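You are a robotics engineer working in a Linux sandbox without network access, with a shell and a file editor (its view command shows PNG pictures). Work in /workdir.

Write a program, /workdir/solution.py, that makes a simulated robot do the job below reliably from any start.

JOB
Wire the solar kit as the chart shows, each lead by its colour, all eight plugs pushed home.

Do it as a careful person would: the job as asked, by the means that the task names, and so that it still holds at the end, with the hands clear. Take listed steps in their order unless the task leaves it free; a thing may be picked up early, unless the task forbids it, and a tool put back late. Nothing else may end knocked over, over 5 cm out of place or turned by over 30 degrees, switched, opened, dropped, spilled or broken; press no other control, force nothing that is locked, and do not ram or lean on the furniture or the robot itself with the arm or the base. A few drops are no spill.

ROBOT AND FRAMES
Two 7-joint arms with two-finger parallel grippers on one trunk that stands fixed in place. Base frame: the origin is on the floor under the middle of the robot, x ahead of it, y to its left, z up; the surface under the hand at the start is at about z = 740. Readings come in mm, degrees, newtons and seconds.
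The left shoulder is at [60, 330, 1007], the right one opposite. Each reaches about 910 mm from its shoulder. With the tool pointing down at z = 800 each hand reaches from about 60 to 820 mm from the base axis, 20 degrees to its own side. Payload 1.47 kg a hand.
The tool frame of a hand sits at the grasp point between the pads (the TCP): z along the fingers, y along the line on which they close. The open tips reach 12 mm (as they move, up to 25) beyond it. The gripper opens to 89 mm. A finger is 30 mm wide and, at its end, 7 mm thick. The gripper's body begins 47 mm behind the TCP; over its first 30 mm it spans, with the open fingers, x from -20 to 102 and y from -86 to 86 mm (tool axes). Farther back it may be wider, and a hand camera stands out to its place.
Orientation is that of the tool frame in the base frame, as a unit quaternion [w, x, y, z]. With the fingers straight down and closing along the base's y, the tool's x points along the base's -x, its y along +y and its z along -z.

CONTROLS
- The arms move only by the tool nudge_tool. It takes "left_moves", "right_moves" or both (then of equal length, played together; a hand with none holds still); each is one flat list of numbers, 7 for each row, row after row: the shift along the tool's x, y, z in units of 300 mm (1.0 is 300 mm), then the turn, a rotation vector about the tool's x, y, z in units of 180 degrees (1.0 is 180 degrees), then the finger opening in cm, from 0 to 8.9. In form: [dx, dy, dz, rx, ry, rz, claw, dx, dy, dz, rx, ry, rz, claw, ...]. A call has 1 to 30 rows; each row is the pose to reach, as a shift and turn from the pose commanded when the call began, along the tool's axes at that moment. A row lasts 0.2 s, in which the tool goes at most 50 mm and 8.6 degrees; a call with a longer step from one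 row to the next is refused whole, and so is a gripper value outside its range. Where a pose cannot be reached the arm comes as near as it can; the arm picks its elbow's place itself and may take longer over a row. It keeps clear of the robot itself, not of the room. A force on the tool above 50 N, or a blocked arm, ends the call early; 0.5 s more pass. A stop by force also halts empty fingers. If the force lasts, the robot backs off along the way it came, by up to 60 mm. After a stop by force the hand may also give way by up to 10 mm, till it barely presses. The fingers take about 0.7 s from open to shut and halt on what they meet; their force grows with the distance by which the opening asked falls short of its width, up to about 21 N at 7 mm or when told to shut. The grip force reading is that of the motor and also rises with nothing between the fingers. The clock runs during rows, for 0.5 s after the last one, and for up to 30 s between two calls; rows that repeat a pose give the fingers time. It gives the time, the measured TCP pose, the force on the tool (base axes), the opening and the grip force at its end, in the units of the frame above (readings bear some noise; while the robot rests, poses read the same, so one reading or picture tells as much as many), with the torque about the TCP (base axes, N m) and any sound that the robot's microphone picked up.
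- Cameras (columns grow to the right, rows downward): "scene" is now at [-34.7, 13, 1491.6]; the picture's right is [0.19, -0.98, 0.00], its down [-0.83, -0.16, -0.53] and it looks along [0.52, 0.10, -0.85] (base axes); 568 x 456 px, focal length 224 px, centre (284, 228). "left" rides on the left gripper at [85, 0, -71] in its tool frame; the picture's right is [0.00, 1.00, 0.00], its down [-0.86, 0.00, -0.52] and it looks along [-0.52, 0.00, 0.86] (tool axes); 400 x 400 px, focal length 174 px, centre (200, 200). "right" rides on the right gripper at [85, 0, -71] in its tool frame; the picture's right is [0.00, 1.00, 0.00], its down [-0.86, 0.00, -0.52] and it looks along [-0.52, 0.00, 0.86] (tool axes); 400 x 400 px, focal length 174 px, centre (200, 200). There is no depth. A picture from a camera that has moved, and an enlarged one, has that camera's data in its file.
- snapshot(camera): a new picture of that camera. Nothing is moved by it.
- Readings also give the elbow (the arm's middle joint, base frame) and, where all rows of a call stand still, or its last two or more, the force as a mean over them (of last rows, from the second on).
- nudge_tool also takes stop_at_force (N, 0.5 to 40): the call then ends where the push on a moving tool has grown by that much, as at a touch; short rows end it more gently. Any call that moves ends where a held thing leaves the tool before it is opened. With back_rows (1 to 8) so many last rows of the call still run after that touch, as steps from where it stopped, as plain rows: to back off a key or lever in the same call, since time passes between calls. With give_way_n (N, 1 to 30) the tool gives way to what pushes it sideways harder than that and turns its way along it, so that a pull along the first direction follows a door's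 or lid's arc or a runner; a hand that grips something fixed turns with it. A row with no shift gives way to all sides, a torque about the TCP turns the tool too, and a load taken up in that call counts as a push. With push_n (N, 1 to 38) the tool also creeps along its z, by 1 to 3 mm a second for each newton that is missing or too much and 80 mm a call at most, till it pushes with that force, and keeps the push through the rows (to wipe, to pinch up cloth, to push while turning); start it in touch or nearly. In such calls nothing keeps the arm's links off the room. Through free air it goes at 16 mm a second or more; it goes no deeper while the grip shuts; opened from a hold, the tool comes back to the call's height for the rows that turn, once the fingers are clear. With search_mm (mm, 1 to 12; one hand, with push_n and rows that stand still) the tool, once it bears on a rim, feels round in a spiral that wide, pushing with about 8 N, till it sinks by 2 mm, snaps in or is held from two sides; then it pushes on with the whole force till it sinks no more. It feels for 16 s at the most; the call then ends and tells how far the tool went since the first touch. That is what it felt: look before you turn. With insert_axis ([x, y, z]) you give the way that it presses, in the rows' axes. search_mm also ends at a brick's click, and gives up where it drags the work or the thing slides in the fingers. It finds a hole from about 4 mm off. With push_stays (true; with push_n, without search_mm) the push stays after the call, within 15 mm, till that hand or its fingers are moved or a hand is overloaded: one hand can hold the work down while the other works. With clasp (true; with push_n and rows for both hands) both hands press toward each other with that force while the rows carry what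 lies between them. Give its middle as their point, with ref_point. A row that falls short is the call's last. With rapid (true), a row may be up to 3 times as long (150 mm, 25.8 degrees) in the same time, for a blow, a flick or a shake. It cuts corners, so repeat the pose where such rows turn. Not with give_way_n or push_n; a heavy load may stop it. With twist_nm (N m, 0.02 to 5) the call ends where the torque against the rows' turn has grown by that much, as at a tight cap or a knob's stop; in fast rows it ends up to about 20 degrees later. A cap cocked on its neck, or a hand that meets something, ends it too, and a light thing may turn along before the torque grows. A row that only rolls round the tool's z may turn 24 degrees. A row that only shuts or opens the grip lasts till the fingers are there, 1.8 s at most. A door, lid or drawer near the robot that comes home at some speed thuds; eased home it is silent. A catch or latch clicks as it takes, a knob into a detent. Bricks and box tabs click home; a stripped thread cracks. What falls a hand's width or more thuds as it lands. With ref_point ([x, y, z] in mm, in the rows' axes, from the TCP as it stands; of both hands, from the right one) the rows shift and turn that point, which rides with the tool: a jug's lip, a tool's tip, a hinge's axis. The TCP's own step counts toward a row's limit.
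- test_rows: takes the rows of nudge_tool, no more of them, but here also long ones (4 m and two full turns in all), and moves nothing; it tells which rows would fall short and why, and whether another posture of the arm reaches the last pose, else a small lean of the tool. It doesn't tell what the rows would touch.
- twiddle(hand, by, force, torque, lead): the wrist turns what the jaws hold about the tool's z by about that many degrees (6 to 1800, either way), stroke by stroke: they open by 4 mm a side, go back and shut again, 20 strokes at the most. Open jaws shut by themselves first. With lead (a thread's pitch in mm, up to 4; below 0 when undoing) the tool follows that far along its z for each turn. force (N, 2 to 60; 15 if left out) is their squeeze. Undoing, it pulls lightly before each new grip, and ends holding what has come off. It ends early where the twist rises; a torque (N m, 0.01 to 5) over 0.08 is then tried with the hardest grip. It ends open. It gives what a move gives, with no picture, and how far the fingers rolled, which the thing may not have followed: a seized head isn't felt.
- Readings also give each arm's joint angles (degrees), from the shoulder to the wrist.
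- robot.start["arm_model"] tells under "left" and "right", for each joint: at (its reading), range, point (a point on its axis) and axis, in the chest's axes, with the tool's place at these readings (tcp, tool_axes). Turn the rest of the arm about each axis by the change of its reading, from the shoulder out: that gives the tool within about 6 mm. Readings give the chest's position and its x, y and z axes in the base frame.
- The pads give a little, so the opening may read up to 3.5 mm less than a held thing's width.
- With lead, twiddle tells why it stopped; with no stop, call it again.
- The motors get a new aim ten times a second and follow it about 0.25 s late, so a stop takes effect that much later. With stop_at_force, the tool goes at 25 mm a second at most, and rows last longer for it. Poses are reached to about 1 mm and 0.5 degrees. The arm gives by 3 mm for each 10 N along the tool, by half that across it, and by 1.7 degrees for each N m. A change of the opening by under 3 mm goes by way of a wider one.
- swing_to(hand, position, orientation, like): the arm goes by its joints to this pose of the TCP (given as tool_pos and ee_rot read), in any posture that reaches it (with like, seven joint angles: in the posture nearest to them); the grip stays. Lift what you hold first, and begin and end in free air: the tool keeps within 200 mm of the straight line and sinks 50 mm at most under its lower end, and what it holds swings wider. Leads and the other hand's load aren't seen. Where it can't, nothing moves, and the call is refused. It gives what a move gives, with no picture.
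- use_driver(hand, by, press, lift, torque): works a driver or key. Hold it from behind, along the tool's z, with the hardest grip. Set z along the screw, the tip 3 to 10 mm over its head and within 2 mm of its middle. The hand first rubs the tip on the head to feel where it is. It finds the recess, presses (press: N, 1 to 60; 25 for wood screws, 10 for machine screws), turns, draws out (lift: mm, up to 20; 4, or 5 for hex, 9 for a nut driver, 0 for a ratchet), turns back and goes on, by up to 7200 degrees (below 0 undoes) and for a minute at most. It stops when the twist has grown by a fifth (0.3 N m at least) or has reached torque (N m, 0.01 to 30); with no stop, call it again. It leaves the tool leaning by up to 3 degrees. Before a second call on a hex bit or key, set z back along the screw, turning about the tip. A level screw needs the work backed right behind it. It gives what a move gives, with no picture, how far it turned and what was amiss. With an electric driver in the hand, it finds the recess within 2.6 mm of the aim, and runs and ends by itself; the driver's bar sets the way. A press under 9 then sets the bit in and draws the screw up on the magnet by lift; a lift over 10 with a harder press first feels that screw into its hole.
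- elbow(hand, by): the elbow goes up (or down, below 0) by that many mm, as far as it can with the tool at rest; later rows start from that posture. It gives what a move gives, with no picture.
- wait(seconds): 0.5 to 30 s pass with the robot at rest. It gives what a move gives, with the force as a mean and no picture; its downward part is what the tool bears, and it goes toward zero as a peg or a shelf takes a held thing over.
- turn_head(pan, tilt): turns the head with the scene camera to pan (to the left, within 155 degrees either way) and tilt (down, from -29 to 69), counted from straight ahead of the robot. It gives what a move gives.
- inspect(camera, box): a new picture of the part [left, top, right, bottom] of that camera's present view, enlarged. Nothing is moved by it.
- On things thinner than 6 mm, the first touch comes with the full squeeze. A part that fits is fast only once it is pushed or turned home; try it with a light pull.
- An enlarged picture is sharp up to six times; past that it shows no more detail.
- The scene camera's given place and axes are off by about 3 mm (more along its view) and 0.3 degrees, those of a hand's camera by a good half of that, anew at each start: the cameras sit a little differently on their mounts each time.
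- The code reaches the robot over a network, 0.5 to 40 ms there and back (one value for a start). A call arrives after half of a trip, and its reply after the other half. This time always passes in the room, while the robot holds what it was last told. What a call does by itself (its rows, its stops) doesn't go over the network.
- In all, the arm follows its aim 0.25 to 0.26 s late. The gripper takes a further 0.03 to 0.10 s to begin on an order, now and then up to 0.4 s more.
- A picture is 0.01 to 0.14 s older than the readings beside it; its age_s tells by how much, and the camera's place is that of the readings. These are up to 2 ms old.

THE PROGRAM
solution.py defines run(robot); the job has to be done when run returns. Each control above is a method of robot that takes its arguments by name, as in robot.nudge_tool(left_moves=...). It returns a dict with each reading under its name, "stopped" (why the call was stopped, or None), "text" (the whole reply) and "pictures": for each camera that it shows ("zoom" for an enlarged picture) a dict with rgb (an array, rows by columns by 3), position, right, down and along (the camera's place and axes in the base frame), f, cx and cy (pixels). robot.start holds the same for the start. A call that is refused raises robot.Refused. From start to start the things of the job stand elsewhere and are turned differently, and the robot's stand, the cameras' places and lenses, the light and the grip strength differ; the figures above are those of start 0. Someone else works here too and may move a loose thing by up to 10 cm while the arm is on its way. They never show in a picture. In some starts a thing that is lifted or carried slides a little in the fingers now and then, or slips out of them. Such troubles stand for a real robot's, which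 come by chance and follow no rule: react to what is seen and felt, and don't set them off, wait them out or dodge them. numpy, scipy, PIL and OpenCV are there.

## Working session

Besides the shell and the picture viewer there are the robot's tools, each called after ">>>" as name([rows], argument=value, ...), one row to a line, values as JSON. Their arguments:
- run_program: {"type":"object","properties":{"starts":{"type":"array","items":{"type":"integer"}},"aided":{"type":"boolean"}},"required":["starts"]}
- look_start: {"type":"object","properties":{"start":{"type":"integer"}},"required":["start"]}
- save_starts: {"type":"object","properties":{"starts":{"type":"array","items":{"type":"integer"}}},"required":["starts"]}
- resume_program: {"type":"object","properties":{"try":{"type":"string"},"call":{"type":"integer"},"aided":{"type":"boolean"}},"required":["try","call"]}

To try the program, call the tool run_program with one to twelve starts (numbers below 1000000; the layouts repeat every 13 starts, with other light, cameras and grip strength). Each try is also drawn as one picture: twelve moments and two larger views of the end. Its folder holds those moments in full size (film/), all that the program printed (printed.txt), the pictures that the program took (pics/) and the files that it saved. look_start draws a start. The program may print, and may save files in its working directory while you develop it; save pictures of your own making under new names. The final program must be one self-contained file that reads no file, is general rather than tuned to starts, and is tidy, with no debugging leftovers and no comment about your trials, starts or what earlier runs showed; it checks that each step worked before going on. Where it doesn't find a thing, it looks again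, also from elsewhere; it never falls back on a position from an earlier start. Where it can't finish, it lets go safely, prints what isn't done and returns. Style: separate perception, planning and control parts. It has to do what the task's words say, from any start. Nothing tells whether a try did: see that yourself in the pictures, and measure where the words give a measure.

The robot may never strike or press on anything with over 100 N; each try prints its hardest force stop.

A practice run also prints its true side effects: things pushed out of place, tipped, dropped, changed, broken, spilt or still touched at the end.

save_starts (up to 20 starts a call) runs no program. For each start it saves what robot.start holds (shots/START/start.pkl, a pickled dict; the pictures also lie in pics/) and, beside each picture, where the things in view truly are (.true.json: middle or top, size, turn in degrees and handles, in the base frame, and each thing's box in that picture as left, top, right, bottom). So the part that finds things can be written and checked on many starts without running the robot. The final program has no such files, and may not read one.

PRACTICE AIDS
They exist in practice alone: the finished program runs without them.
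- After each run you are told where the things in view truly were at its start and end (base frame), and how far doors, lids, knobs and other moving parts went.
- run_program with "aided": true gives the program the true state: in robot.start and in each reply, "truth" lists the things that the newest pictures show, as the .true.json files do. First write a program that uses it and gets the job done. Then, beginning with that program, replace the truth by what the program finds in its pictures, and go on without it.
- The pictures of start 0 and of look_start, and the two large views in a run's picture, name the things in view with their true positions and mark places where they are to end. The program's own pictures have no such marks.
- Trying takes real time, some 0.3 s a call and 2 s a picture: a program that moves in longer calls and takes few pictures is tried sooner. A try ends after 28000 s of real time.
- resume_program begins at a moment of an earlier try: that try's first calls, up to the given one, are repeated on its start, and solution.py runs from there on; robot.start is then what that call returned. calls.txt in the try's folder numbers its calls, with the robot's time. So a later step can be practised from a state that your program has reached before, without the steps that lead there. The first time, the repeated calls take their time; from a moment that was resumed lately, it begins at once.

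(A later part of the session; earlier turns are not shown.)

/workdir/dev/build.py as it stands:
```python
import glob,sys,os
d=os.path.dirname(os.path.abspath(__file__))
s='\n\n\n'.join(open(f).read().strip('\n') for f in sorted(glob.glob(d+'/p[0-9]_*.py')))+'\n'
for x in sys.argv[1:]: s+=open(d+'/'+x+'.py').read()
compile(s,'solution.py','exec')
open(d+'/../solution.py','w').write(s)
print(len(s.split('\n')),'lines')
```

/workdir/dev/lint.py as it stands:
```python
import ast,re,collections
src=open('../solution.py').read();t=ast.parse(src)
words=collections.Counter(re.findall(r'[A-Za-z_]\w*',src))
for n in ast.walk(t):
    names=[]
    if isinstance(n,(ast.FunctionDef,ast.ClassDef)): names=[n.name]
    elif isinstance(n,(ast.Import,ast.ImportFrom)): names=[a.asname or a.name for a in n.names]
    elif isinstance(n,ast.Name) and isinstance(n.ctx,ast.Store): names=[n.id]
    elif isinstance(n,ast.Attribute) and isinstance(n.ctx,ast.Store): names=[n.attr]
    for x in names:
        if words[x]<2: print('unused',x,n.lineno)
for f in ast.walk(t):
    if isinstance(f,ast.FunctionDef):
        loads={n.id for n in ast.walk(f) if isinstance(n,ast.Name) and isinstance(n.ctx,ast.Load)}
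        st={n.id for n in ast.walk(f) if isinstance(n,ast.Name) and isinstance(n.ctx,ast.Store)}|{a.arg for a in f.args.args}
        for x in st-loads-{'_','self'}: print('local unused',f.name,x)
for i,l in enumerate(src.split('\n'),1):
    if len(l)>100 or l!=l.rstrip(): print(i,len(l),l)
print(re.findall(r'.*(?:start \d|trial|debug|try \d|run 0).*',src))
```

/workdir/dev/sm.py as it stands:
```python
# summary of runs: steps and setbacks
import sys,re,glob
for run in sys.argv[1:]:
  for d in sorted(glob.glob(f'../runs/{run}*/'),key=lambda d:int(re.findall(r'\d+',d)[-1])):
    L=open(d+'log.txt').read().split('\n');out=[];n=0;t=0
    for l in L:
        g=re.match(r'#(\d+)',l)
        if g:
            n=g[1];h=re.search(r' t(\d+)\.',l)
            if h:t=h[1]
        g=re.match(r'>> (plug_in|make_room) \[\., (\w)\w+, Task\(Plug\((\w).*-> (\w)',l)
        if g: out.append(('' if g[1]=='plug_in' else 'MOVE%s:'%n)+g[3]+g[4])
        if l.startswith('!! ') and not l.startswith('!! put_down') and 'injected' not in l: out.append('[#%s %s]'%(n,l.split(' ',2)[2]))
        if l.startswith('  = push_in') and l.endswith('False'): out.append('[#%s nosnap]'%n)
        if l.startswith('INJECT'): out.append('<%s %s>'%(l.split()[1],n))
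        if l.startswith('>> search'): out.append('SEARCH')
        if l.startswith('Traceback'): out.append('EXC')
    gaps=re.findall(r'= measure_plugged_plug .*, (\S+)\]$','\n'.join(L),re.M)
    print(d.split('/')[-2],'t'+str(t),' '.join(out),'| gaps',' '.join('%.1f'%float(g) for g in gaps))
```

>>> run_program(starts=[770952,793560,770018,865452,323704,314774,872384,810804,317364,160507,761095,517112])

```text
start 770952: the program ran to its end; ended at 438 s after 365 calls; force stops 0; side effects: none; picture: runs/028_start770952/film.png
truly, at the start (base frame, mm): red lead middle [266.0, 344.0, 742.0]; red plug middle [397.0, 364.0, 746.0], turned -103.0 degrees; red plug middle [374.0, 267.0, 746.0], turned -103.0 degrees; white lead middle [345.0, 42.0, 742.0]; white plug middle [427.0, 60.0, 746.0], turned -66.0 degrees; white plug middle [468.0, -31.0, 746.0], turned -66.0 degrees; blue lead middle [247.0, 101.0, 742.0]; blue plug middle [379.0, 110.0, 746.0], turned -109.0 degrees; blue plug middle [347.0, 15.0, 746.0], turned -109.0 degrees; orange lead middle [304.0, -126.0, 742.0]; orange plug middle [433.0, -156.0, 746.0], turned -125.0 degrees; orange plug middle [375.0, -238.0, 746.0], turned -125.0 degrees
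truly, at the end (base frame, mm): red lead middle [407.0, 242.0, 760.0]; red plug middle [524.0, 330.0, 782.0], turned -90.0 degrees; red plug middle [524.0, 160.0, 782.0], turned -90.0 degrees; white lead middle [431.0, -5.0, 762.0]; white plug middle [524.0, 110.0, 782.0], turned -91.0 degrees; white plug middle [524.0, -160.0, 782.0], turned -90.0 degrees; blue lead middle [424.0, -86.0, 768.0]; blue plug middle [524.0, 60.0, 782.0], turned -90.0 degrees; blue plug middle [524.0, -230.0, 782.0], turned -89.0 degrees; orange lead middle [425.0, -96.0, 764.0]; orange plug middle [523.0, 9.0, 782.0], turned -86.0 degrees; orange plug middle [524.0, -90.0, 782.0], turned -90.0 degrees; lantern cell middle [333.0, -530.0, 769.0], turned -90.0 degrees; lantern cell middle [333.0, -575.0, 769.0], turned -90.0 degrees; lamp tower middle [463.0, -540.0, 760.0], turned -90.0 degrees; lantern cell middle [333.0, -620.0, 769.0], turned -90.0 degrees
All eight plugs are home.
clock 437.6

start 793560: the program ran to its end; ended at 528 s after 434 calls; force stops 0; side effects: none; picture: runs/028_start793560/film.png
truly, at the start (base frame, mm): red lead middle [418.0, 349.0, 743.0]; red plug middle [519.0, 438.0, 746.0], turned -69.0 degrees; red plug middle [547.0, 347.0, 746.0], turned -70.0 degrees; white lead middle [466.0, 269.0, 743.0]; white plug middle [598.0, 280.0, 746.0], turned -108.0 degrees; white plug middle [568.0, 184.0, 746.0], turned -108.0 degrees; blue lead middle [452.0, -17.0, 742.0]; blue plug middle [576.0, 28.0, 746.0], turned -92.0 degrees; blue plug middle [572.0, -72.0, 746.0], turned -92.0 degrees; orange lead middle [378.0, -79.0, 743.0]; orange plug middle [498.0, -22.0, 746.0], turned -87.0 degrees; orange plug middle [503.0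, -122.0, 746.0], turned -87.0 degrees
truly, at the end (base frame, mm): red lead middle [507.0, 298.0, 761.0]; red plug middle [623.0, 380.0, 782.0], turned -90.0 degrees; red plug middle [624.0, 210.0, 782.0], turned -90.0 degrees; white lead middle [520.0, 25.0, 762.0]; white plug middle [624.0, 160.0, 782.0], turned -89.0 degrees; white plug middle [624.0, -110.0, 782.0], turned -90.0 degrees; blue lead middle [525.0, -35.0, 762.0]; blue plug middle [624.0, 110.0, 782.0], turned -90.0 degrees; blue plug middle [624.0, -180.0, 782.0], turned -90.0 degrees; orange lead middle [506.0, 13.0, 755.0]; orange plug middle [623.0, 62.0, 782.0], turned -94.0 degrees; orange plug middle [624.0, -40.0, 782.0], turned -90.0 degrees; lantern cell middle [433.0, -480.0, 769.0], turned -90.0 degrees; lantern cell middle [433.0, -525.0, 769.0], turned -90.0 degrees; lantern cell middle [433.0, -570.0, 769.0], turned -90.0 degrees; lamp tower middle [563.0, -490.0, 760.0], turned -90.0 degrees
Setback: the right hand stopped: out of reach.
All eight plugs are home.
clock 528.0

start 770018: the program ran to its end; ended at 498 s after 410 calls; force stops 0; side effects: none; picture: runs/028_start770018/film.png
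truly, at the start (base frame, mm): red lead middle [374.0, 370.0, 742.0]; red plug middle [501.0, 409.0, 746.0], turned -95.0 degrees; red plug middle [492.0, 309.0, 746.0], turned -95.0 degrees; white lead middle [280.0, 59.0, 742.0]; white plug middle [411.0, 81.0, 746.0], turned -103.0 degrees; white plug middle [388.0, -17.0, 746.0], turned -103.0 degrees; blue lead middle [279.0, 108.0, 743.0]; blue plug middle [409.0, 131.0, 746.0], turned -102.0 degrees; blue plug middle [388.0, 33.0, 746.0], turned -103.0 degrees; orange lead middle [263.0, -103.0, 742.0]; orange plug middle [395.0, -118.0, 746.0], turned -119.0 degrees; orange plug middle [346.0, -206.0, 746.0], turned -119.0 degrees
truly, at the end (base frame, mm): red lead middle [407.0, 243.0, 761.0]; red plug middle [523.0, 330.0, 783.0], turned -89.0 degrees; red plug middle [524.0, 160.0, 782.0], turned -91.0 degrees; white lead middle [421.0, -21.0, 760.0]; white plug middle [524.0, 110.0, 782.0], turned -90.0 degrees; white plug middle [524.0, -159.0, 782.0], turned -91.0 degrees; blue lead middle [425.0, -84.0, 764.0]; blue plug middle [523.0, 60.0, 782.0], turned -90.0 degrees; blue plug middle [524.0, -230.0, 782.0], turned -90.0 degrees; orange lead middle [404.0, -44.0, 758.0]; orange plug middle [524.0, 10.0, 782.0], turned -90.0 degrees; orange plug middle [524.0, -90.0, 782.0], turned -90.0 degrees; lantern cell middle [333.0, -530.0, 769.0], turned -90.0 degrees; lantern cell middle [333.0, -575.0, 769.0], turned -90.0 degrees; lamp tower middle [463.0, -540.0, 760.0], turned -90.0 degrees; lantern cell middle [333.0, -620.0, 769.0], turned -90.0 degrees
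All eight plugs are home.
clock 498.2

start 865452: the program ran to its end; ended at 472 s after 377 calls; force stops 0; side effects: none; picture: runs/028_start865452/film.png
truly, at the start (base frame, mm): red lead middle [283.0, 289.0, 742.0]; red plug middle [387.0, 371.0, 746.0], turned -74.0 degrees; red plug middle [415.0, 275.0, 746.0], turned -74.0 degrees; white lead middle [283.0, 37.0, 743.0]; white plug middle [413.0, 69.0, 746.0], turned -91.0 degrees; white plug middle [395.0, -31.0, 746.0], turned -97.0 degrees; blue lead middle [283.0, 50.0, 744.0]; blue plug middle [404.0, 117.0, 746.0], turned -83.0 degrees; blue plug middle [402.0, 22.0, 746.0], turned -82.0 degrees; orange lead middle [279.0, -291.0, 742.0]; orange plug middle [349.0, -178.0, 746.0], turned -54.0 degrees; orange plug middle [408.0, -260.0, 746.0], turned -54.0 degrees
truly, at the end (base frame, mm): red lead middle [407.0, 240.0, 761.0]; red plug middle [524.0, 330.0, 783.0], turned -89.0 degrees; red plug middle [524.0, 160.0, 782.0], turned -89.0 degrees; white lead middle [421.0, -24.0, 760.0]; white plug middle [524.0, 110.0, 782.0], turned -89.0 degrees; white plug middle [524.0, -160.0, 782.0], turned -90.0 degrees; blue lead middle [426.0, -86.0, 760.0]; blue plug middle [524.0, 60.0, 782.0], turned -89.0 degrees; blue plug middle [524.0, -230.0, 782.0], turned -90.0 degrees; orange lead middle [404.0, -34.0, 760.0]; orange plug middle [524.0, 10.0, 782.0], turned -90.0 degrees; orange plug middle [524.0, -90.0, 782.0], turned -91.0 degrees; lantern cell middle [333.0, -530.0, 769.0], turned -90.0 degrees; lantern cell middle [333.0, -575.0, 769.0], turned -90.0 degrees; lamp tower middle [463.0, -540.0, 760.0], turned -90.0 degrees; lantern cell middle [333.0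, -620.0, 769.0], turned -90.0 degrees
All eight plugs are home.
clock 471.6

start 323704: the program ran to its end; ended at 438 s after 369 calls; force stops 0; side effects: none; picture: runs/028_start323704/film.png
truly, at the start (base frame, mm): red lead middle [316.0, 223.0, 742.0]; red plug middle [453.0, 228.0, 746.0], turned -110.0 degrees; red plug middle [404.0, 122.0, 746.0], turned -111.0 degrees; white lead middle [363.0, 114.0, 743.0]; white plug middle [488.0, 160.0, 746.0], turned -93.0 degrees; white plug middle [484.0, 60.0, 746.0], turned -91.0 degrees; blue lead middle [275.0, 4.0, 743.0]; blue plug middle [339.0, 119.0, 746.0], turned -46.0 degrees; blue plug middle [401.0, 43.0, 746.0], turned -52.0 degrees; orange lead middle [331.0, -176.0, 742.0]; orange plug middle [450.0, -119.0, 746.0], turned -87.0 degrees; orange plug middle [456.0, -219.0, 746.0], turned -87.0 degrees
truly, at the end (base frame, mm): red lead middle [407.0, 249.0, 761.0]; red plug middle [523.0, 330.0, 782.0], turned -90.0 degrees; red plug middle [524.0, 160.0, 782.0], turned -90.0 degrees; white lead middle [425.0, -37.0, 764.0]; white plug middle [524.0, 110.0, 782.0], turned -90.0 degrees; white plug middle [524.0, -160.0, 782.0], turned -90.0 degrees; blue lead middle [425.0, -80.0, 765.0]; blue plug middle [523.0, 60.0, 783.0], turned -90.0 degrees; blue plug middle [524.0, -230.0, 782.0], turned -90.0 degrees; orange lead middle [405.0, -43.0, 757.0]; orange plug middle [524.0, 10.0, 782.0], turned -90.0 degrees; orange plug middle [524.0, -90.0, 782.0], turned -90.0 degrees; lantern cell middle [333.0, -530.0, 769.0], turned -90.0 degrees; lantern cell middle [333.0, -575.0, 769.0], turned -90.0 degrees; lamp tower middle [463.0, -540.0, 760.0], turned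 -90.0 degrees; lantern cell middle [333.0, -620.0, 769.0], turned -90.0 degrees
All eight plugs are home.
clock 437.5

start 314774: the program ran to its end; ended at 468 s after 382 calls; force stops 0; side effects: none; picture: runs/028_start314774/film.png
truly, at the start (base frame, mm): red lead middle [365.0, 356.0, 742.0]; red plug middle [481.0, 419.0, 746.0], turned -84.0 degrees; red plug middle [492.0, 320.0, 746.0], turned -84.0 degrees; white lead middle [358.0, 186.0, 742.0]; white plug middle [490.0, 187.0, 746.0], turned -112.0 degrees; white plug middle [453.0, 94.0, 746.0], turned -112.0 degrees; blue lead middle [330.0, -36.0, 742.0]; blue plug middle [448.0, 24.0, 746.0], turned -85.0 degrees; blue plug middle [457.0, -76.0, 746.0], turned -85.0 degrees; orange lead middle [287.0, -175.0, 742.0]; orange plug middle [418.0, -154.0, 746.0], turned -103.0 degrees; orange plug middle [395.0, -252.0, 746.0], turned -103.0 degrees
truly, at the end (base frame, mm): red lead middle [407.0, 242.0, 760.0]; red plug middle [524.0, 330.0, 782.0], turned -90.0 degrees; red plug middle [524.0, 160.0, 782.0], turned -90.0 degrees; white lead middle [420.0, -25.0, 764.0]; white plug middle [524.0, 110.0, 782.0], turned -90.0 degrees; white plug middle [524.0, -160.0, 782.0], turned -90.0 degrees; blue lead middle [426.0, -85.0, 759.0]; blue plug middle [524.0, 60.0, 782.0], turned -90.0 degrees; blue plug middle [524.0, -230.0, 782.0], turned -90.0 degrees; orange lead middle [405.0, -34.0, 758.0]; orange plug middle [524.0, 10.0, 782.0], turned -90.0 degrees; orange plug middle [524.0, -90.0, 782.0], turned -90.0 degrees; lantern cell middle [333.0, -530.0, 769.0], turned -90.0 degrees; lantern cell middle [333.0, -575.0, 769.0], turned -90.0 degrees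; lamp tower middle [463.0, -540.0, 760.0], turned -90.0 degrees; lantern cell middle [333.0, -620.0, 769.0], turned -90.0 degrees
All eight plugs are home.
clock 468.1

start 872384: the program ran to its end; ended at 465 s after 382 calls; force stops 0; side effects: none; picture: runs/028_start872384/film.png
truly, at the start (base frame, mm): red lead middle [335.0, 267.0, 743.0]; red plug middle [468.0, 301.0, 746.0], turned -93.0 degrees; red plug middle [445.0, 200.0, 746.0], turned -96.0 degrees; white lead middle [302.0, 180.0, 742.0]; white plug middle [414.0, 253.0, 746.0], turned -80.0 degrees; white plug middle [432.0, 154.0, 746.0], turned -80.0 degrees; blue lead middle [266.0, 24.0, 742.0]; blue plug middle [390.0, 72.0, 746.0], turned -91.0 degrees; blue plug middle [388.0, -28.0, 746.0], turned -91.0 degrees; orange lead middle [274.0, -153.0, 742.0]; orange plug middle [401.0, -117.0, 746.0], turned -96.0 degrees; orange plug middle [390.0, -216.0, 746.0], turned -96.0 degrees
truly, at the end (base frame, mm): red lead middle [407.0, 293.0, 760.0]; red plug middle [524.0, 380.0, 782.0], turned -90.0 degrees; red plug middle [524.0, 210.0, 782.0], turned -91.0 degrees; white lead middle [419.0, 24.0, 764.0]; white plug middle [524.0, 160.0, 782.0], turned -90.0 degrees; white plug middle [524.0, -110.0, 782.0], turned -90.0 degrees; blue lead middle [426.0, -35.0, 760.0]; blue plug middle [524.0, 110.0, 782.0], turned -90.0 degrees; blue plug middle [524.0, -180.0, 782.0], turned -90.0 degrees; orange lead middle [404.0, 16.0, 759.0]; orange plug middle [524.0, 60.0, 782.0], turned -90.0 degrees; orange plug middle [524.0, -40.0, 782.0], turned -90.0 degrees; lantern cell middle [333.0, -480.0, 769.0], turned -90.0 degrees; lantern cell middle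 [333.0, -525.0, 769.0], turned -90.0 degrees; lantern cell middle [333.0, -570.0, 769.0], turned -90.0 degrees; lamp tower middle [463.0, -490.0, 760.0], turned -90.0 degrees
All eight plugs are home.
clock 465.4

start 810804: the program ran to its end; ended at 459 s after 381 calls; force stops 0; side effects: none; picture: runs/028_start810804/film.png
truly, at the start (base frame, mm): red lead middle [456.0, 180.0, 742.0]; red plug middle [572.0, 245.0, 746.0], turned -83.0 degrees; red plug middle [584.0, 145.0, 746.0], turned -83.0 degrees; white lead middle [450.0, 58.0, 742.0]; white plug middle [581.0, 77.0, 746.0], turned -104.0 degrees; white plug middle [557.0, -20.0, 746.0], turned -104.0 degrees; blue lead middle [451.0, -10.0, 743.0]; blue plug middle [577.0, 30.0, 746.0], turned -94.0 degrees; blue plug middle [570.0, -69.0, 746.0], turned -94.0 degrees; orange lead middle [372.0, -130.0, 742.0]; orange plug middle [504.0, -119.0, 746.0], turned -108.0 degrees; orange plug middle [474.0, -215.0, 746.0], turned -108.0 degrees
truly, at the end (base frame, mm): red lead middle [507.0, 248.0, 761.0]; red plug middle [623.0, 330.0, 783.0], turned -90.0 degrees; red plug middle [624.0, 160.0, 782.0], turned -90.0 degrees; white lead middle [521.0, -27.0, 761.0]; white plug middle [624.0, 110.0, 783.0], turned -90.0 degrees; white plug middle [624.0, -160.0, 782.0], turned -90.0 degrees; blue lead middle [526.0, -88.0, 762.0]; blue plug middle [623.0, 60.0, 782.0], turned -90.0 degrees; blue plug middle [624.0, -230.0, 782.0], turned -90.0 degrees; orange lead middle [505.0, -51.0, 759.0]; orange plug middle [624.0, 10.0, 782.0], turned -90.0 degrees; orange plug middle [624.0, -90.0, 782.0], turned -90.0 degrees; lantern cell middle [433.0, -530.0, 769.0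], turned -90.0 degrees; lantern cell middle [433.0, -575.0, 769.0], turned -90.0 degrees; lantern cell middle [433.0, -620.0, 769.0], turned -90.0 degrees; lamp tower middle [563.0, -540.0, 760.0], turned -90.0 degrees
All eight plugs are home.
clock 459.1

start 317364: the program ran to its end; ended at 487 s after 393 calls; force stops 0; side effects: none; picture: runs/028_start317364/film.png
truly, at the start (base frame, mm): red lead middle [261.0, 261.0, 743.0]; red plug middle [388.0, 315.0, 746.0], turned -88.0 degrees; red plug middle [378.0, 217.0, 746.0], turned -89.0 degrees; white lead middle [348.0, 70.0, 742.0]; white plug middle [430.0, 175.0, 746.0], turned -60.0 degrees; white plug middle [479.0, 87.0, 746.0], turned -60.0 degrees; blue lead middle [274.0, 145.0, 744.0]; blue plug middle [405.0, 124.0, 746.0], turned -120.0 degrees; blue plug middle [353.0, 39.0, 746.0], turned -122.0 degrees; orange lead middle [263.0, -132.0, 742.0]; orange plug middle [378.0, -66.0, 746.0], turned -82.0 degrees; orange plug middle [391.0, -165.0, 746.0], turned -82.0 degrees
truly, at the end (base frame, mm): red lead middle [407.0, 242.0, 760.0]; red plug middle [524.0, 330.0, 782.0], turned -90.0 degrees; red plug middle [524.0, 160.0, 782.0], turned -90.0 degrees; white lead middle [420.0, -24.0, 762.0]; white plug middle [524.0, 110.0, 782.0], turned -90.0 degrees; white plug middle [524.0, -160.0, 782.0], turned -91.0 degrees; blue lead middle [425.0, -84.0, 763.0]; blue plug middle [524.0, 60.0, 782.0], turned -90.0 degrees; blue plug middle [524.0, -230.0, 782.0], turned -90.0 degrees; orange lead middle [405.0, -44.0, 757.0]; orange plug middle [524.0, 10.0, 782.0], turned -90.0 degrees; orange plug middle [524.0, -90.0, 782.0], turned -90.0 degrees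; lantern cell middle [333.0, -530.0, 769.0], turned -90.0 degrees; lantern cell middle [333.0, -575.0, 769.0], turned -90.0 degrees; lamp tower middle [463.0, -540.0, 760.0], turned -90.0 degrees; lantern cell middle [333.0, -620.0, 769.0], turned -90.0 degrees
All eight plugs are home.
clock 486.6

start 160507: the program ran to its end; ended at 446 s after 367 calls; force stops 0; side effects: none; picture: runs/028_start160507/film.png
truly, at the start (base frame, mm): red lead middle [314.0, 326.0, 742.0]; red plug middle [426.0, 397.0, 746.0], turned -80.0 degrees; red plug middle [444.0, 298.0, 746.0], turned -80.0 degrees; white lead middle [337.0, 201.0, 742.0]; white plug middle [464.0, 239.0, 746.0], turned -95.0 degrees; white plug middle [454.0, 140.0, 746.0], turned -95.0 degrees; blue lead middle [367.0, 30.0, 742.0]; blue plug middle [492.0, 75.0, 746.0], turned -92.0 degrees; blue plug middle [488.0, -25.0, 746.0], turned -92.0 degrees; orange lead middle [281.0, -275.0, 742.0]; orange plug middle [367.0, -174.0, 746.0], turned -63.0 degrees; orange plug middle [413.0, -264.0, 746.0], turned -63.0 degrees
truly, at the end (base frame, mm): red lead middle [407.0, 242.0, 761.0]; red plug middle [523.0, 330.0, 783.0], turned -89.0 degrees; red plug middle [523.0, 160.0, 783.0], turned -90.0 degrees; white lead middle [420.0, -24.0, 763.0]; white plug middle [524.0, 110.0, 782.0], turned -90.0 degrees; white plug middle [524.0, -160.0, 782.0], turned -91.0 degrees; blue lead middle [426.0, -85.0, 759.0]; blue plug middle [524.0, 60.0, 782.0], turned -90.0 degrees; blue plug middle [524.0, -230.0, 783.0], turned -90.0 degrees; orange lead middle [405.0, -34.0, 758.0]; orange plug middle [524.0, 10.0, 782.0], turned -90.0 degrees; orange plug middle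 [524.0, -90.0, 782.0], turned -90.0 degrees; lantern cell middle [333.0, -530.0, 769.0], turned -90.0 degrees; lantern cell middle [333.0, -575.0, 769.0], turned -90.0 degrees; lamp tower middle [463.0, -540.0, 760.0], turned -90.0 degrees; lantern cell middle [333.0, -620.0, 769.0], turned -90.0 degrees
All eight plugs are home.
clock 446.1

start 761095: the program ran to its end; ended at 448 s after 371 calls; force stops 0; side effects: none; picture: runs/028_start761095/film.png
truly, at the start (base frame, mm): red lead middle [277.0, 341.0, 742.0]; red plug middle [407.0, 319.0, 746.0], turned -122.0 degrees; red plug middle [355.0, 234.0, 746.0], turned -122.0 degrees; white lead middle [361.0, 52.0, 742.0]; white plug middle [490.0, 75.0, 746.0], turned -100.0 degrees; white plug middle [471.0, -23.0, 746.0], turned -98.0 degrees; blue lead middle [294.0, 52.0, 743.0]; blue plug middle [380.0, 139.0, 746.0], turned -67.0 degrees; blue plug middle [432.0, 62.0, 746.0], turned -75.0 degrees; orange lead middle [326.0, -198.0, 742.0]; orange plug middle [452.0, -158.0, 746.0], turned -95.0 degrees; orange plug middle [444.0, -258.0, 746.0], turned -95.0 degrees
truly, at the end (base frame, mm): red lead middle [407.0, 249.0, 762.0]; red plug middle [524.0, 330.0, 783.0], turned -90.0 degrees; red plug middle [523.0, 160.0, 783.0], turned -91.0 degrees; white lead middle [421.0, -23.0, 760.0]; white plug middle [524.0, 110.0, 782.0], turned -91.0 degrees; white plug middle [524.0, -160.0, 782.0], turned -90.0 degrees; blue lead middle [425.0, -85.0, 764.0]; blue plug middle [524.0, 60.0, 782.0], turned -90.0 degrees; blue plug middle [524.0, -230.0, 782.0], turned -89.0 degrees; orange lead middle [405.0, -47.0, 758.0]; orange plug middle [524.0, 10.0, 782.0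], turned -90.0 degrees; orange plug middle [524.0, -90.0, 782.0], turned -90.0 degrees; lantern cell middle [333.0, -530.0, 769.0], turned -90.0 degrees; lantern cell middle [333.0, -575.0, 769.0], turned -90.0 degrees; lamp tower middle [463.0, -540.0, 760.0], turned -90.0 degrees; lantern cell middle [333.0, -620.0, 769.0], turned -90.0 degrees
All eight plugs are home.
clock 448.4

start 517112: the program ran to its end; ended at 483 s after 397 calls; force stops 0; side effects: none; picture: runs/028_start517112/film.png
truly, at the start (base frame, mm): red lead middle [247.0, 267.0, 742.0]; red plug middle [377.0, 243.0, 746.0], turned -123.0 degrees; red plug middle [323.0, 159.0, 746.0], turned -123.0 degrees; white lead middle [338.0, -4.0, 743.0]; white plug middle [458.0, 49.0, 746.0], turned -86.0 degrees; white plug middle [464.0, -51.0, 746.0], turned -87.0 degrees; blue lead middle [328.0, -67.0, 742.0]; blue plug middle [446.0, -12.0, 746.0], turned -85.0 degrees; blue plug middle [454.0, -112.0, 746.0], turned -85.0 degrees; orange lead middle [343.0, -199.0, 742.0]; orange plug middle [473.0, -176.0, 746.0], turned -102.0 degrees; orange plug middle [452.0, -274.0, 746.0], turned -102.0 degrees
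truly, at the end (base frame, mm): red lead middle [407.0, 241.0, 760.0]; red plug middle [524.0, 330.0, 782.0], turned -90.0 degrees; red plug middle [524.0, 160.0, 782.0], turned -90.0 degrees; white lead middle [421.0, -28.0, 759.0]; white plug middle [523.0, 110.0, 782.0], turned -89.0 degrees; white plug middle [524.0, -160.0, 782.0], turned -91.0 degrees; blue lead middle [426.0, -84.0, 760.0]; blue plug middle [524.0, 60.0, 782.0], turned -90.0 degrees; blue plug middle [524.0, -230.0, 782.0], turned -90.0 degrees; orange lead middle [404.0, -34.0, 760.0]; orange plug middle [524.0, 10.0, 782.0], turned -90.0 degrees; orange plug middle [524.0, -90.0, 782.0], turned -90.0 degrees; lantern cell middle [333.0, -530.0, 769.0], turned -90.0 degrees; lantern cell middle [333.0, -575.0, 769.0], turned -90.0 degrees; lamp tower middle [463.0, -540.0, 760.0], turned -90.0 degrees; lantern cell middle [333.0, -620.0, 769.0], turned -90.0 degrees
All eight plugs are home.
clock 483.2
```

```bash
cd /workdir/dev; mkdir -p old/v028; cp p?_*.py old/v028/; python sm.py 028 | cut -c1-230; for r in ../runs/028_* ../runs/027_*; do echo -n "${r##*start}: snaps $(grep -c 'heard: .*snap' $r/log.txt) pops $(grep -c 'heard: .*pop' $r/log.txt) thuds $(grep -c 'heard: .*thud' $r/log.txt); "; done; echo; grep -A4 "secure.*Socket(3" ../runs/028_start793560/log.txt ../runs/028_start770952/log.txt | grep measure_plugged | cut -c1-260
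```

```text
028_start160507 t445 b2 bC o3 oA wB w1 rS rP | gaps -0.0 -0.1 -0.5 -0.4 -0.3 -0.3 -0.1 -0.4
028_start314774 t467 b2 o3 bC oA wB MOVE233:w1 w1 rS rP | gaps -0.0 -0.2 -0.5 -0.4 -0.4 -0.3 -0.0 -0.3
028_start317364 t485 MOVE45:b2 o3 oA wB w1 rS rP MOVE282:bC bC b2 | gaps 0.2 -0.1 -0.3 -0.4 -0.2 -0.1 0.1 -0.3
028_start323704 t436 o3 oA bC w1 wB b2 rP rS | gaps 0.1 -0.1 -0.4 -0.4 -0.2 -0.2 -0.0 -0.1
028_start517112 t482 w1 wB rS rP b2 MOVE234:o3 o3 oA MOVE324:bC bC | gaps 0.0 -0.3 -0.3 -0.4 -0.2 -0.4 0.1 -0.3
028_start761095 t447 o3 oA w1 bC wB b2 rP rS | gaps 0.0 -0.2 -0.3 -0.5 -0.3 -0.2 -0.0 -0.2
028_start770018 t497 o3 oA rS rP MOVE199:bC w1 wB b2 MOVE332:bC bC | gaps 0.2 0.0 -0.2 -0.1 -0.1 -0.3 0.0 -0.4
028_start770952 t436 w1 o3 oA wB b2 bC rS rP | gaps 0.2 -0.0 -0.0 -0.2 0.1 -0.2 -0.1 -0.1
028_start793560 t527 MOVE44:rS o3 bC oA b2 wB [#221 the right hand stopped: out of reach] rP wB MOVE303:w1 w1 rS [#421 nosnap] | gaps 0.1 -0.1 -0.3 -0.3 0.8 0.1 -0.2 0.1 -0.3
028_start810804 t458 rP rS b2 o3 bC oA wB MOVE313:w1 w1 | gaps 0.1 -0.1 -0.5 -0.1 -0.2 -0.2 -0.0 -0.3
028_start865452 t470 bC wB MOVE121:b2 w1 b2 o3 oA rS rP | gaps 0.1 0.0 -0.3 -0.3 -0.3 -0.3 0.0 -0.2
028_start872384 t464 rP rS b2 o3 bC oA wB MOVE309:w1 w1 | gaps -0.1 -0.2 -0.6 -0.4 -0.4 -0.2 0.0 -0.3
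160507: snaps 8 pops 0 thuds 0; 314774: snaps 8 pops 0 thuds 0; 317364: snaps 8 pops 0 thuds 0; 323704: snaps 8 pops 0 thuds 0; 517112: snaps 8 pops 0 thuds 0; 761095: snaps 8 pops 0 thuds 0; 770018: snaps 8 pops 0 thuds 0; 770952: snaps 8 pops 0 thuds 0; 793560: snaps 8 pops 0 thuds 0; 810804: snaps 8 pops 0 thuds 0; 865452: snaps 8 pops 0 thuds 0; 872384: snaps 8 pops 0 thuds 0; 25410: snaps 8 pops 0 thuds 0; 351307: snaps 8 pops 0 thuds 0; 473006: snaps 8 pops 0 thuds 0; 55648: snaps 8 pops 0 thuds 0; 58759: snaps 8 pops 0 thuds 0; 730933: snaps 8 pops 0 thuds 0; 822388: snaps 8 pops 0 thuds 0; 837266: snaps 8 pops 0 thuds 0; 887327: snaps 8 pops 0 thuds 0; 
../runs/028_start793560/log.txt-  = measure_plugged_plug [Plug(orange [622.   61.8 781.5] yaw 0.4 pitch -0.0), .] -> [Plug(orange [622.7  61.3 781.2] yaw 1.3 pitch 0.0), 0.764]
../runs/028_start770952/log.txt-  = measure_plugged_plug [Plug(orange [522.5   9.9 783.3] yaw -0.0 pitch 0.0), .] -> [Plug(orange [523.9   8.9 783.1] yaw 3.6 pitch 0.0), 0.070]
```

```bash
cd /workdir/dev; python build.py; python lint.py; wc -l ../solution.py; python -c "import random; random.seed(12); print([13*random.randrange(10,70000)+k for k in range(13)])"
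```

```text
1694 lines
unused run 1677
[]
1693 ../solution.py
[808756, 458472, 901734, 596144, 243104, 650421, 18635, 638684, 822349, 467099, 784313, 388022, 2976]
```

```bash
cd /workdir; sed -n 1,420p solution.py
```

```text
"""Wire the solar kit as its chart shows.

The head camera finds the sockets and reads their labels and the chart, and each hand touches a
socket to align its camera. Then, until every socket shows a seated plug of the right colour, the
bench is surveyed and one plug is dealt with: a hand measures it with its own camera, picks it up
and pushes it in until it snaps. Leads that lie hooked into each other are first unhooked, and a
plug that cannot be gripped properly where it lies is moved into the open. At the end every plug's
depth is measured, and a short one is pushed again.

Lengths are in mm, angles in degrees, forces in N, and places in the robot's base frame.
"""
from collections import Counter
from contextlib import suppress
from dataclasses import dataclass, field, replace
from functools import lru_cache
from itertools import permutations, product

import cv2
import numpy as np
from scipy import ndimage
from scipy.optimize import least_squares, linear_sum_assignment
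from scipy.spatial.transform import Rotation

UP = np.array([0.0, 0.0, 1.0])
BENCH_Z = 740.0

# The parts. Places along a plug count from its middle toward its pin.
PLUG_RADIUS = 6.0
PLUG_TIP = 24.0
PLUG_FRONT = 16.0
PLUG_REAR = -13.0
PLUG_TAIL = -24.0
SLEEVE_RADIUS = 2.8
PIN_LENGTH = PLUG_TIP - PLUG_FRONT
CABLE_LENGTH = 400.0
SOCKET_RADIUS = 9.0
SOCKET_RECESS = 1.5

COLOURS = ("red", "white", "blue", "orange")
UNIT_LABELS = ("SOLAR", "1", "2", "3")
DEVICE_LABELS = ("PANEL", "A", "B", "C")


class Setback(Exception):
    """A step did not work out."""


def unit(vector):
    return vector / np.linalg.norm(vector, axis=-1, keepdims=True)


def heading(yaw):
    """The level direction with this yaw."""
    return np.array([np.cos(np.radians(yaw)), np.sin(np.radians(yaw)), 0.0])


def yaw_of(direction):
    return float(np.degrees(np.arctan2(direction[1], direction[0])))


def left_of(direction):
    return unit(np.cross(UP, direction))


def at_height(point, z):
    return np.array([point[0], point[1], z])


def path_length(points):
    return np.linalg.norm(np.diff(points, axis=0), axis=1).sum()


@dataclass(eq=False)
class Plug:
    colour: str
    centre: np.ndarray
    axis: np.ndarray

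    def at(self, along):
        return self.centre + along * self.axis

    def is_near(self, other, reach):
        return self.colour == other.colour and np.linalg.norm(self.centre - other.centre) < reach

    @property
    def pitch(self):
        return np.degrees(np.arcsin(self.axis[2]))


@dataclass(eq=False)
class Socket:
    """A socket at `position` for the head camera, and at `seen_by[side]` for a hand's camera."""
    label: str
    position: np.ndarray
    colour: str = ""
    seen_by: dict = field(default_factory=dict)
    filled: bool = False
    checked: bool = False

    def seated_plug(self, inward, side=None):
        """Its plug, pushed home, as that hand's camera or else the head camera would see it."""
        mouth = self.seen_by.get(side, self.position)
        return Plug(self.colour, mouth - PLUG_FRONT * inward, inward)


@dataclass
class Kit:
    """The row of devices: a point on the foot of its front, and the way plugs go in."""
    foot: np.ndarray
    inward: np.ndarray
    sockets: list = field(default_factory=list)

    @property
    def left(self):
        return left_of(self.inward)

    def distance(self, points):
        """How far points lie in front of the devices."""
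        return (self.foot - points) @ self.inward

    def place(self, distance, left, height):
        return self.foot - distance * self.inward + left * self.left + height * UP

    def shift(self, vector):
        self.foot = self.foot + vector
        for socket in self.sockets:
            socket.position = socket.position + vector

    def sockets_for(self, colour):
        return [socket for socket in self.sockets if socket.colour == colour]

    def other_socket(self, socket):
        """The socket for the other end of this one's lead."""
        return next(other for other in self.sockets_for(socket.colour) if other is not socket)

    def own_side(self, socket):
        """The direction along the kit in which a socket lies from its lead's other socket."""
        span = socket.position - self.other_socket(socket).position
        return np.sign(span @ self.left) * self.left


# ======================================================================================
# Perception
# ======================================================================================

# Colours of the leads and of what is none, as multiples of the bench mat's colour.
LEAD_TINTS = (("red", (2.3, 0.47, 0.5)), ("white", (2.95, 1.65, 1.9)), ("blue", (0.75, 0.72, 1.4)),
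              ("orange", (2.95, 1.05, 0.57)), ("orange", (3.4, 1.05, 0.27)))
OTHER_TINTS = ((0.8, 0.47, 0.6), (0.4, 0.25, 0.3), (0.2, 0.14, 0.16), (2.3, 1.15, 0.14))
MAT, OTHER = len(COLOURS), len(COLOURS) + 1
WARM = ("red", "orange")

# Colours of the chart's bars, as multiples of its paper's colour.
BAR_TINTS = {"red": (0.8, 0.2, 0.2), "white": (1.0, 1.0, 1.0),
             "blue": (0.2, 0.4, 0.8), "orange": (1.05, 0.6, 0.2)}

GLYPHS = {"1": ("..#..", "###..", "..#..", "..#..", "..#..", "..#..", "#####"),
          "2": (".###.", "#...#", "...##", "..##.", ".##..", "##...", "#####"),
          "3": (".###.", "#...#", "....#", "..##.", "....#", "#...#", ".###."),
          "A": ("..#..", "..#..", ".#.#.", ".#.#.", ".###.", "#...#", "#...#"),
          "B": ("####.", "#...#", "#...#", "####.", "#...#", "#...#", "####."),
          "C": (".###.", "#...#", "#....", "#....", "#....", "#...#", ".###.")}


def interpolate(image, pixels):
    """The image's values at an array (rows, columns, 2) of pixel places; 0 outside."""
    pixels = np.asarray(pixels, np.float32)
    return cv2.remap(image, pixels[..., 0], pixels[..., 1], cv2.INTER_LINEAR)


class View:
    """A picture with its camera."""

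    def __init__(self, picture):
        self.rgb = np.asarray(picture["rgb"], np.float32)
        self.eye = np.asarray(picture["position"], float)
        self.axes = np.array([picture["right"], picture["down"], picture["along"]], float)
        self.focal = float(picture["f"])
        self.middle = np.array([picture["cx"], picture["cy"]], float) - 0.5
        self.size = np.array(self.rgb.shape[1::-1])

    def project(self, points):
        local = (points - self.eye) @ self.axes.T
        return self.middle + self.focal * local[..., :2] / np.maximum(local[..., 2:], 1.0)

    def rays(self, pixels):
        slope = (np.asarray(pixels, float) - self.middle) / self.focal
        return unit(slope @ self.axes[:2] + self.axes[2])

    def hit(self, pixels, point, normal):
        """Where the rays of these pixels meet a plane."""
        rays = self.rays(pixels)
        return self.eye + rays * ((point - self.eye) @ normal / (rays @ normal))[..., None]

    def margin(self, points):
        """How many pixels inside the picture's border points lie."""
        pixels = self.project(points)
        return np.minimum(pixels, self.size - 1 - pixels).min(axis=-1)

    def pixels_per_mm(self, point):
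        return self.focal / ((point - self.eye) @ self.axes[2])


class Sheet:
    """A rectangle in space, drawn straight-on from one or more views."""

    def __init__(self, views, corner, across, down, size, step):
        self.corner, self.step = corner, step
        self.axes = np.array([across, down])
        columns, rows = np.meshgrid(np.arange(size[0] / step), np.arange(size[1] / step))
        self.points = self.world(np.dstack([columns, rows]))
        self.rgb = np.zeros(self.points.shape, np.float32)
        best = np.zeros(columns.shape)
        for view in views:
            margin = view.margin(self.points)
            better = margin > best
            self.rgb[better] = interpolate(view.rgb, view.project(self.points))[better]
            best = np.maximum(best, margin)

    def world(self, cells):
        return self.corner + self.step * np.asarray(cells, float) @ self.axes

    def cells(self, points):
        return (points - self.corner) @ self.axes.T / self.step

    def look_up(self, layer, points):
        """The values that a layer of this sheet has at an array of points."""
        cells = np.moveaxis(self.cells(points), -1, 0)
        return ndimage.map_coordinates(layer, cells[::-1], order=0, mode="nearest")


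# ---- The kit and its chart -----------------------------------------------------------

def yellow_mask(rgb):
    red, green, blue = np.moveaxis(rgb, -1, 0)
    return (red > 0.9 * green) & (green > 0.75 * red) & (blue < 0.5 * green) & (green > 50)


def find_kit(view):
    """The kit's front, from the lower edge of the yellow battery unit; None if it isn't seen."""
    count, blobs, stats, middles = cv2.connectedComponentsWithStats(
        yellow_mask(view.rgb).astype(np.uint8))
    for blob in sorted(range(1, count), key=lambda k: -stats[k, cv2.CC_STAT_AREA]):
        middle = view.hit(middles[blob], (BENCH_Z + 70) * UP, UP)
        side = np.sqrt(stats[blob, cv2.CC_STAT_AREA]) / view.pixels_per_mm(middle)
        if not (250 < np.hypot(*middle[:2]) < 1000 and 110 < side < 260):
            continue
        mask = blobs == blob
        columns = np.flatnonzero(mask.any(axis=0))
        rows = len(mask) - 0.5 - mask[::-1, columns].argmax(axis=0)
        edge = view.hit(np.column_stack([columns, rows]), BENCH_Z * UP, UP)
        kept = edge
        for tolerance in (12, 6, 3):
            line = cv2.fitLine(kept[:, :2].astype(np.float32), cv2.DIST_L1, 0, 0.01, 0.01).ravel()
            inward = np.array([line[1], -line[0], 0.0])
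            kept = edge[np.abs((edge[:, :2] - line[2:]) @ inward[:2]) < tolerance]
            if len(kept) < len(edge) / 2:
                break
        else:
            foot = kept.mean(axis=0)
            return Kit(foot, inward * np.sign(inward @ foot))
    return None


def disc_contrast(sheet):
    """How much darker than its surround, on every side, a socket's disc at each cell is."""
    grey = sheet.rgb.max(axis=2)
    reach = int(1.6 * SOCKET_RADIUS / sheet.step)
    down, across = np.mgrid[-reach:reach + 1, -reach:reach + 1] * sheet.step / SOCKET_RADIUS
    radius, angle = np.hypot(across, down), np.degrees(np.arctan2(across, down))

    def mean(zone):
        return cv2.filter2D(grey, -1, (zone / zone.sum()).astype(np.float32))

    contrasts = []
    for side in (-108, -36, 36, 108):
        sector = np.abs(angle - side) < 36
        disc = mean(sector & (radius > 0.55) & (radius < 0.95))
        surround = mean(sector & (radius > 1.05) & (radius < 1.45))
        contrasts.append((surround - disc) / (surround + disc + 20))
    return np.min(contrasts, axis=0)


def find_sockets(views, kit):
    """The eight labelled sockets in the kit's front; empty if they aren't all seen."""
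    sheet = Sheet(views, kit.place(0, 500, 120), -kit.left, -UP, (1000, 120), 0.5)
    contrast = disc_contrast(sheet)
    on_unit, on_devices = [], []
    for _ in range(len(UNIT_LABELS + DEVICE_LABELS)):
        row, column = np.unravel_index(contrast.argmax(), contrast.shape)
        if contrast[row, column] < 0.15:
            return []
        cv2.circle(contrast, (int(column), int(row)), int(25 / sheet.step), 0, -1)
        position = sheet.world((column, row))
        centres = [disc_centre(view, position, kit.inward) for view in views]
        position = next((centre for centre in centres if centre is not None), position)
        label = Sheet(views, position + 24 * kit.left + 32 * UP, -kit.left, -UP, (48, 22), 0.25)
        group = on_unit if yellow_mask(label.rgb).mean() > 0.3 else on_devices
        group.append((position, last_word(label.rgb, 0.25 * len(label.rgb))))
    sockets = []
    for group, labels in ((on_unit, UNIT_LABELS), (on_devices, DEVICE_LABELS)):
        names = name_words([word for _, word in group], labels)
        if not names:
            return []
        sockets += [Socket(name, position) for name, (position, _) in zip(names, group)]
    return sorted(sockets, key=lambda socket: -socket.position @ kit.left)


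def last_word(rgb, least_height):
    """The ink of the last word in a line of dark print, cut out tightly; None if there is none."""
    grey = rgb[..., :2].mean(axis=2)
    paper = np.percentile(grey, 75)
    ink = np.clip((paper - grey) / max(paper - np.percentile(grey, 2), 1.0), 0, 1)
    marks, _ = ndimage.label(ink > 0.5)
    letters = [(rows, columns) for rows, columns in ndimage.find_objects(marks)
               if rows.stop - rows.start >= least_height and rows.start > 0
               and columns.start > 0 and columns.stop < ink.shape[1]]
    if not letters:
        return None
    letters.sort(key=lambda letter: -letter[1].stop)
    rows, columns = letters[0]
    first = columns.start
    for _, letter in letters[1:]:
        if first - letter.stop > 0.33 * (rows.stop - rows.start):
            break
        first = min(first, letter.start)
    return ink[rows, first:columns.stop]


def likeness(word, label):
    """How well a word's ink matches a label: by shape for one letter, by length for a word."""
    is_long = word.shape[1] > 1.7 * word.shape[0]
    if label not in GLYPHS or is_long:
        return float(is_long and label not in GLYPHS)
    glyph = np.array([[mark == "#" for mark in row] for row in GLYPHS[label]], float)
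    small = cv2.resize(word, glyph.shape[::-1], interpolation=cv2.INTER_AREA)
    return float(np.corrcoef(small.ravel(), glyph.ravel())[0, 1])


def name_words(words, labels):
    """Gives each word one of the labels; empty if they can't be read."""
    if len(words) != len(labels) or any(word is None for word in words):
        return []
    scores = np.nan_to_num([[likeness(word, label) for label in labels] for word in words])
    rows, columns = linear_sum_assignment(scores, maximize=True)
    return [labels[k] for k in columns] if scores[rows, columns].min() > 0.3 else []


def chart_boxes(rgb, darkness):
    """The insides of the chart's framed fields, as (left, top, width, height)."""
    grey = rgb.min(axis=2)
    paper = cv2.blur(cv2.morphologyEx(grey, cv2.MORPH_CLOSE, np.ones((21, 21))), (9, 9))
    _, _, stats, _ = cv2.connectedComponentsWithStats(
        (grey > darkness * paper).astype(np.uint8), connectivity=4)
    return [(x, y, w, h) for x, y, w, h, area in stats[1:]
            if 0.1 < w / rgb.shape[1] < 0.3 and 1.8 < w / h < 4.5 and area > 0.5 * w * h]


def read_chart(view, kit):
    """The colour that the chart asks for at each label; empty if it can't be read."""
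    sheet = Sheet([view], kit.place(-180, 260, 460), -kit.left, -UP, (680, 400), 0.7)
    for darkness in (0.8, 0.88, 0.7):
        boxes = sorted(chart_boxes(sheet.rgb, darkness))
        if len(boxes) == 2 * len(COLOURS):
            break
    else:
        return {}
    sides = [sorted(side, key=lambda box: box[1]) for side in (boxes[:4], boxes[4:])]
    misfits = []
    for (x, y, w, h), (end_x, end_y, _, end_h) in zip(*sides):
        paper = np.percentile(sheet.rgb[y:y + h, x:x + w], 75, axis=(0, 1))
        lines = [np.linspace((x + w + 10, y + share * h), (end_x - 10, end_y + share * end_h), 40)
                 for share in np.linspace(0.1, 0.9, 17)]
        tints = np.median(interpolate(sheet.rgb, lines), axis=1) / paper
        tint = tints[(np.ptp(tints, axis=1) + 0.1 * tints.max(axis=1)).argmax()]
        misfits.append([np.linalg.norm(tint - BAR_TINTS[colour]) for colour in COLOURS])
    colours = [COLOURS[k] for k in linear_sum_assignment(misfits)[1]]
    wiring = {}
    for side, labels in zip(sides, (UNIT_LABELS, DEVICE_LABELS)):
        words = [last_word(sheet.rgb[y + 2:y + h - 2, x + 2:x + w - 2], 0.25 * h)
                 for x, y, w, h in side]
        wiring.update(zip(name_words(words, labels), colours))
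    return wiring if len(wiring) == 2 * len(COLOURS) else {}


# ---- Outlines fitted to edges --------------------------------------------------------

def edges_near(image, pixels, normals, reach):
    """For each pixel the offset along its normal of the image's steepest fall, and that slope."""
    offsets = np.arange(-np.ceil(reach) - 1.5, np.ceil(reach) + 2, 0.5)
    profiles = interpolate(image, pixels[:, None] + offsets[:, None] * normals[:, None])
    slopes = -2 * ndimage.gaussian_filter1d(profiles, 1.6, axis=1, order=1)
    peak = 2 + slopes[:, 2:-2].argmax(axis=1)
    before, best, after = (slopes[np.arange(len(peak)), peak + k] for k in (-1, 0, 1))
    shift = 0.5 * (before - after) / np.minimum(before - 2 * best + after, -1e-6)
    return offsets[peak] + 0.5 * np.clip(shift, -1, 1), best


def fit_outline(outline, count, pictures, reaches):
    """Fits the parameters of a bright thing's outline to the edges in some (view, image) pairs.

    outline(parameters, view) gives points on it and points just outside it. Its `count`
    parameters are expected between -1 and 1; edges are sought within each of `reaches` (mm) in
    turn. Returns the parameters and, for each picture, which points lie on an edge.
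    """
    def misses(parameters, targets):
        return [((view.project(outline(parameters, view)[0]) - found) * normals).sum(axis=1) / scale
                for view, found, normals, scale, _ in targets]

    def residuals(parameters, targets, slack):
        miss = np.concatenate(misses(parameters, targets)) * np.hstack([t[-1] for t in targets])
        forgiving = slack * np.sign(miss) * np.sqrt(np.log1p((miss / slack) ** 2))
        return np.concatenate([forgiving, 0.3 * parameters])

    parameters = np.zeros(count)
    for reach in reaches:
        targets = []
        for view, image in pictures:
            points, outside = outline(parameters, view)
            pixels, scale = view.project(points), view.pixels_per_mm(points.mean(axis=0))
```

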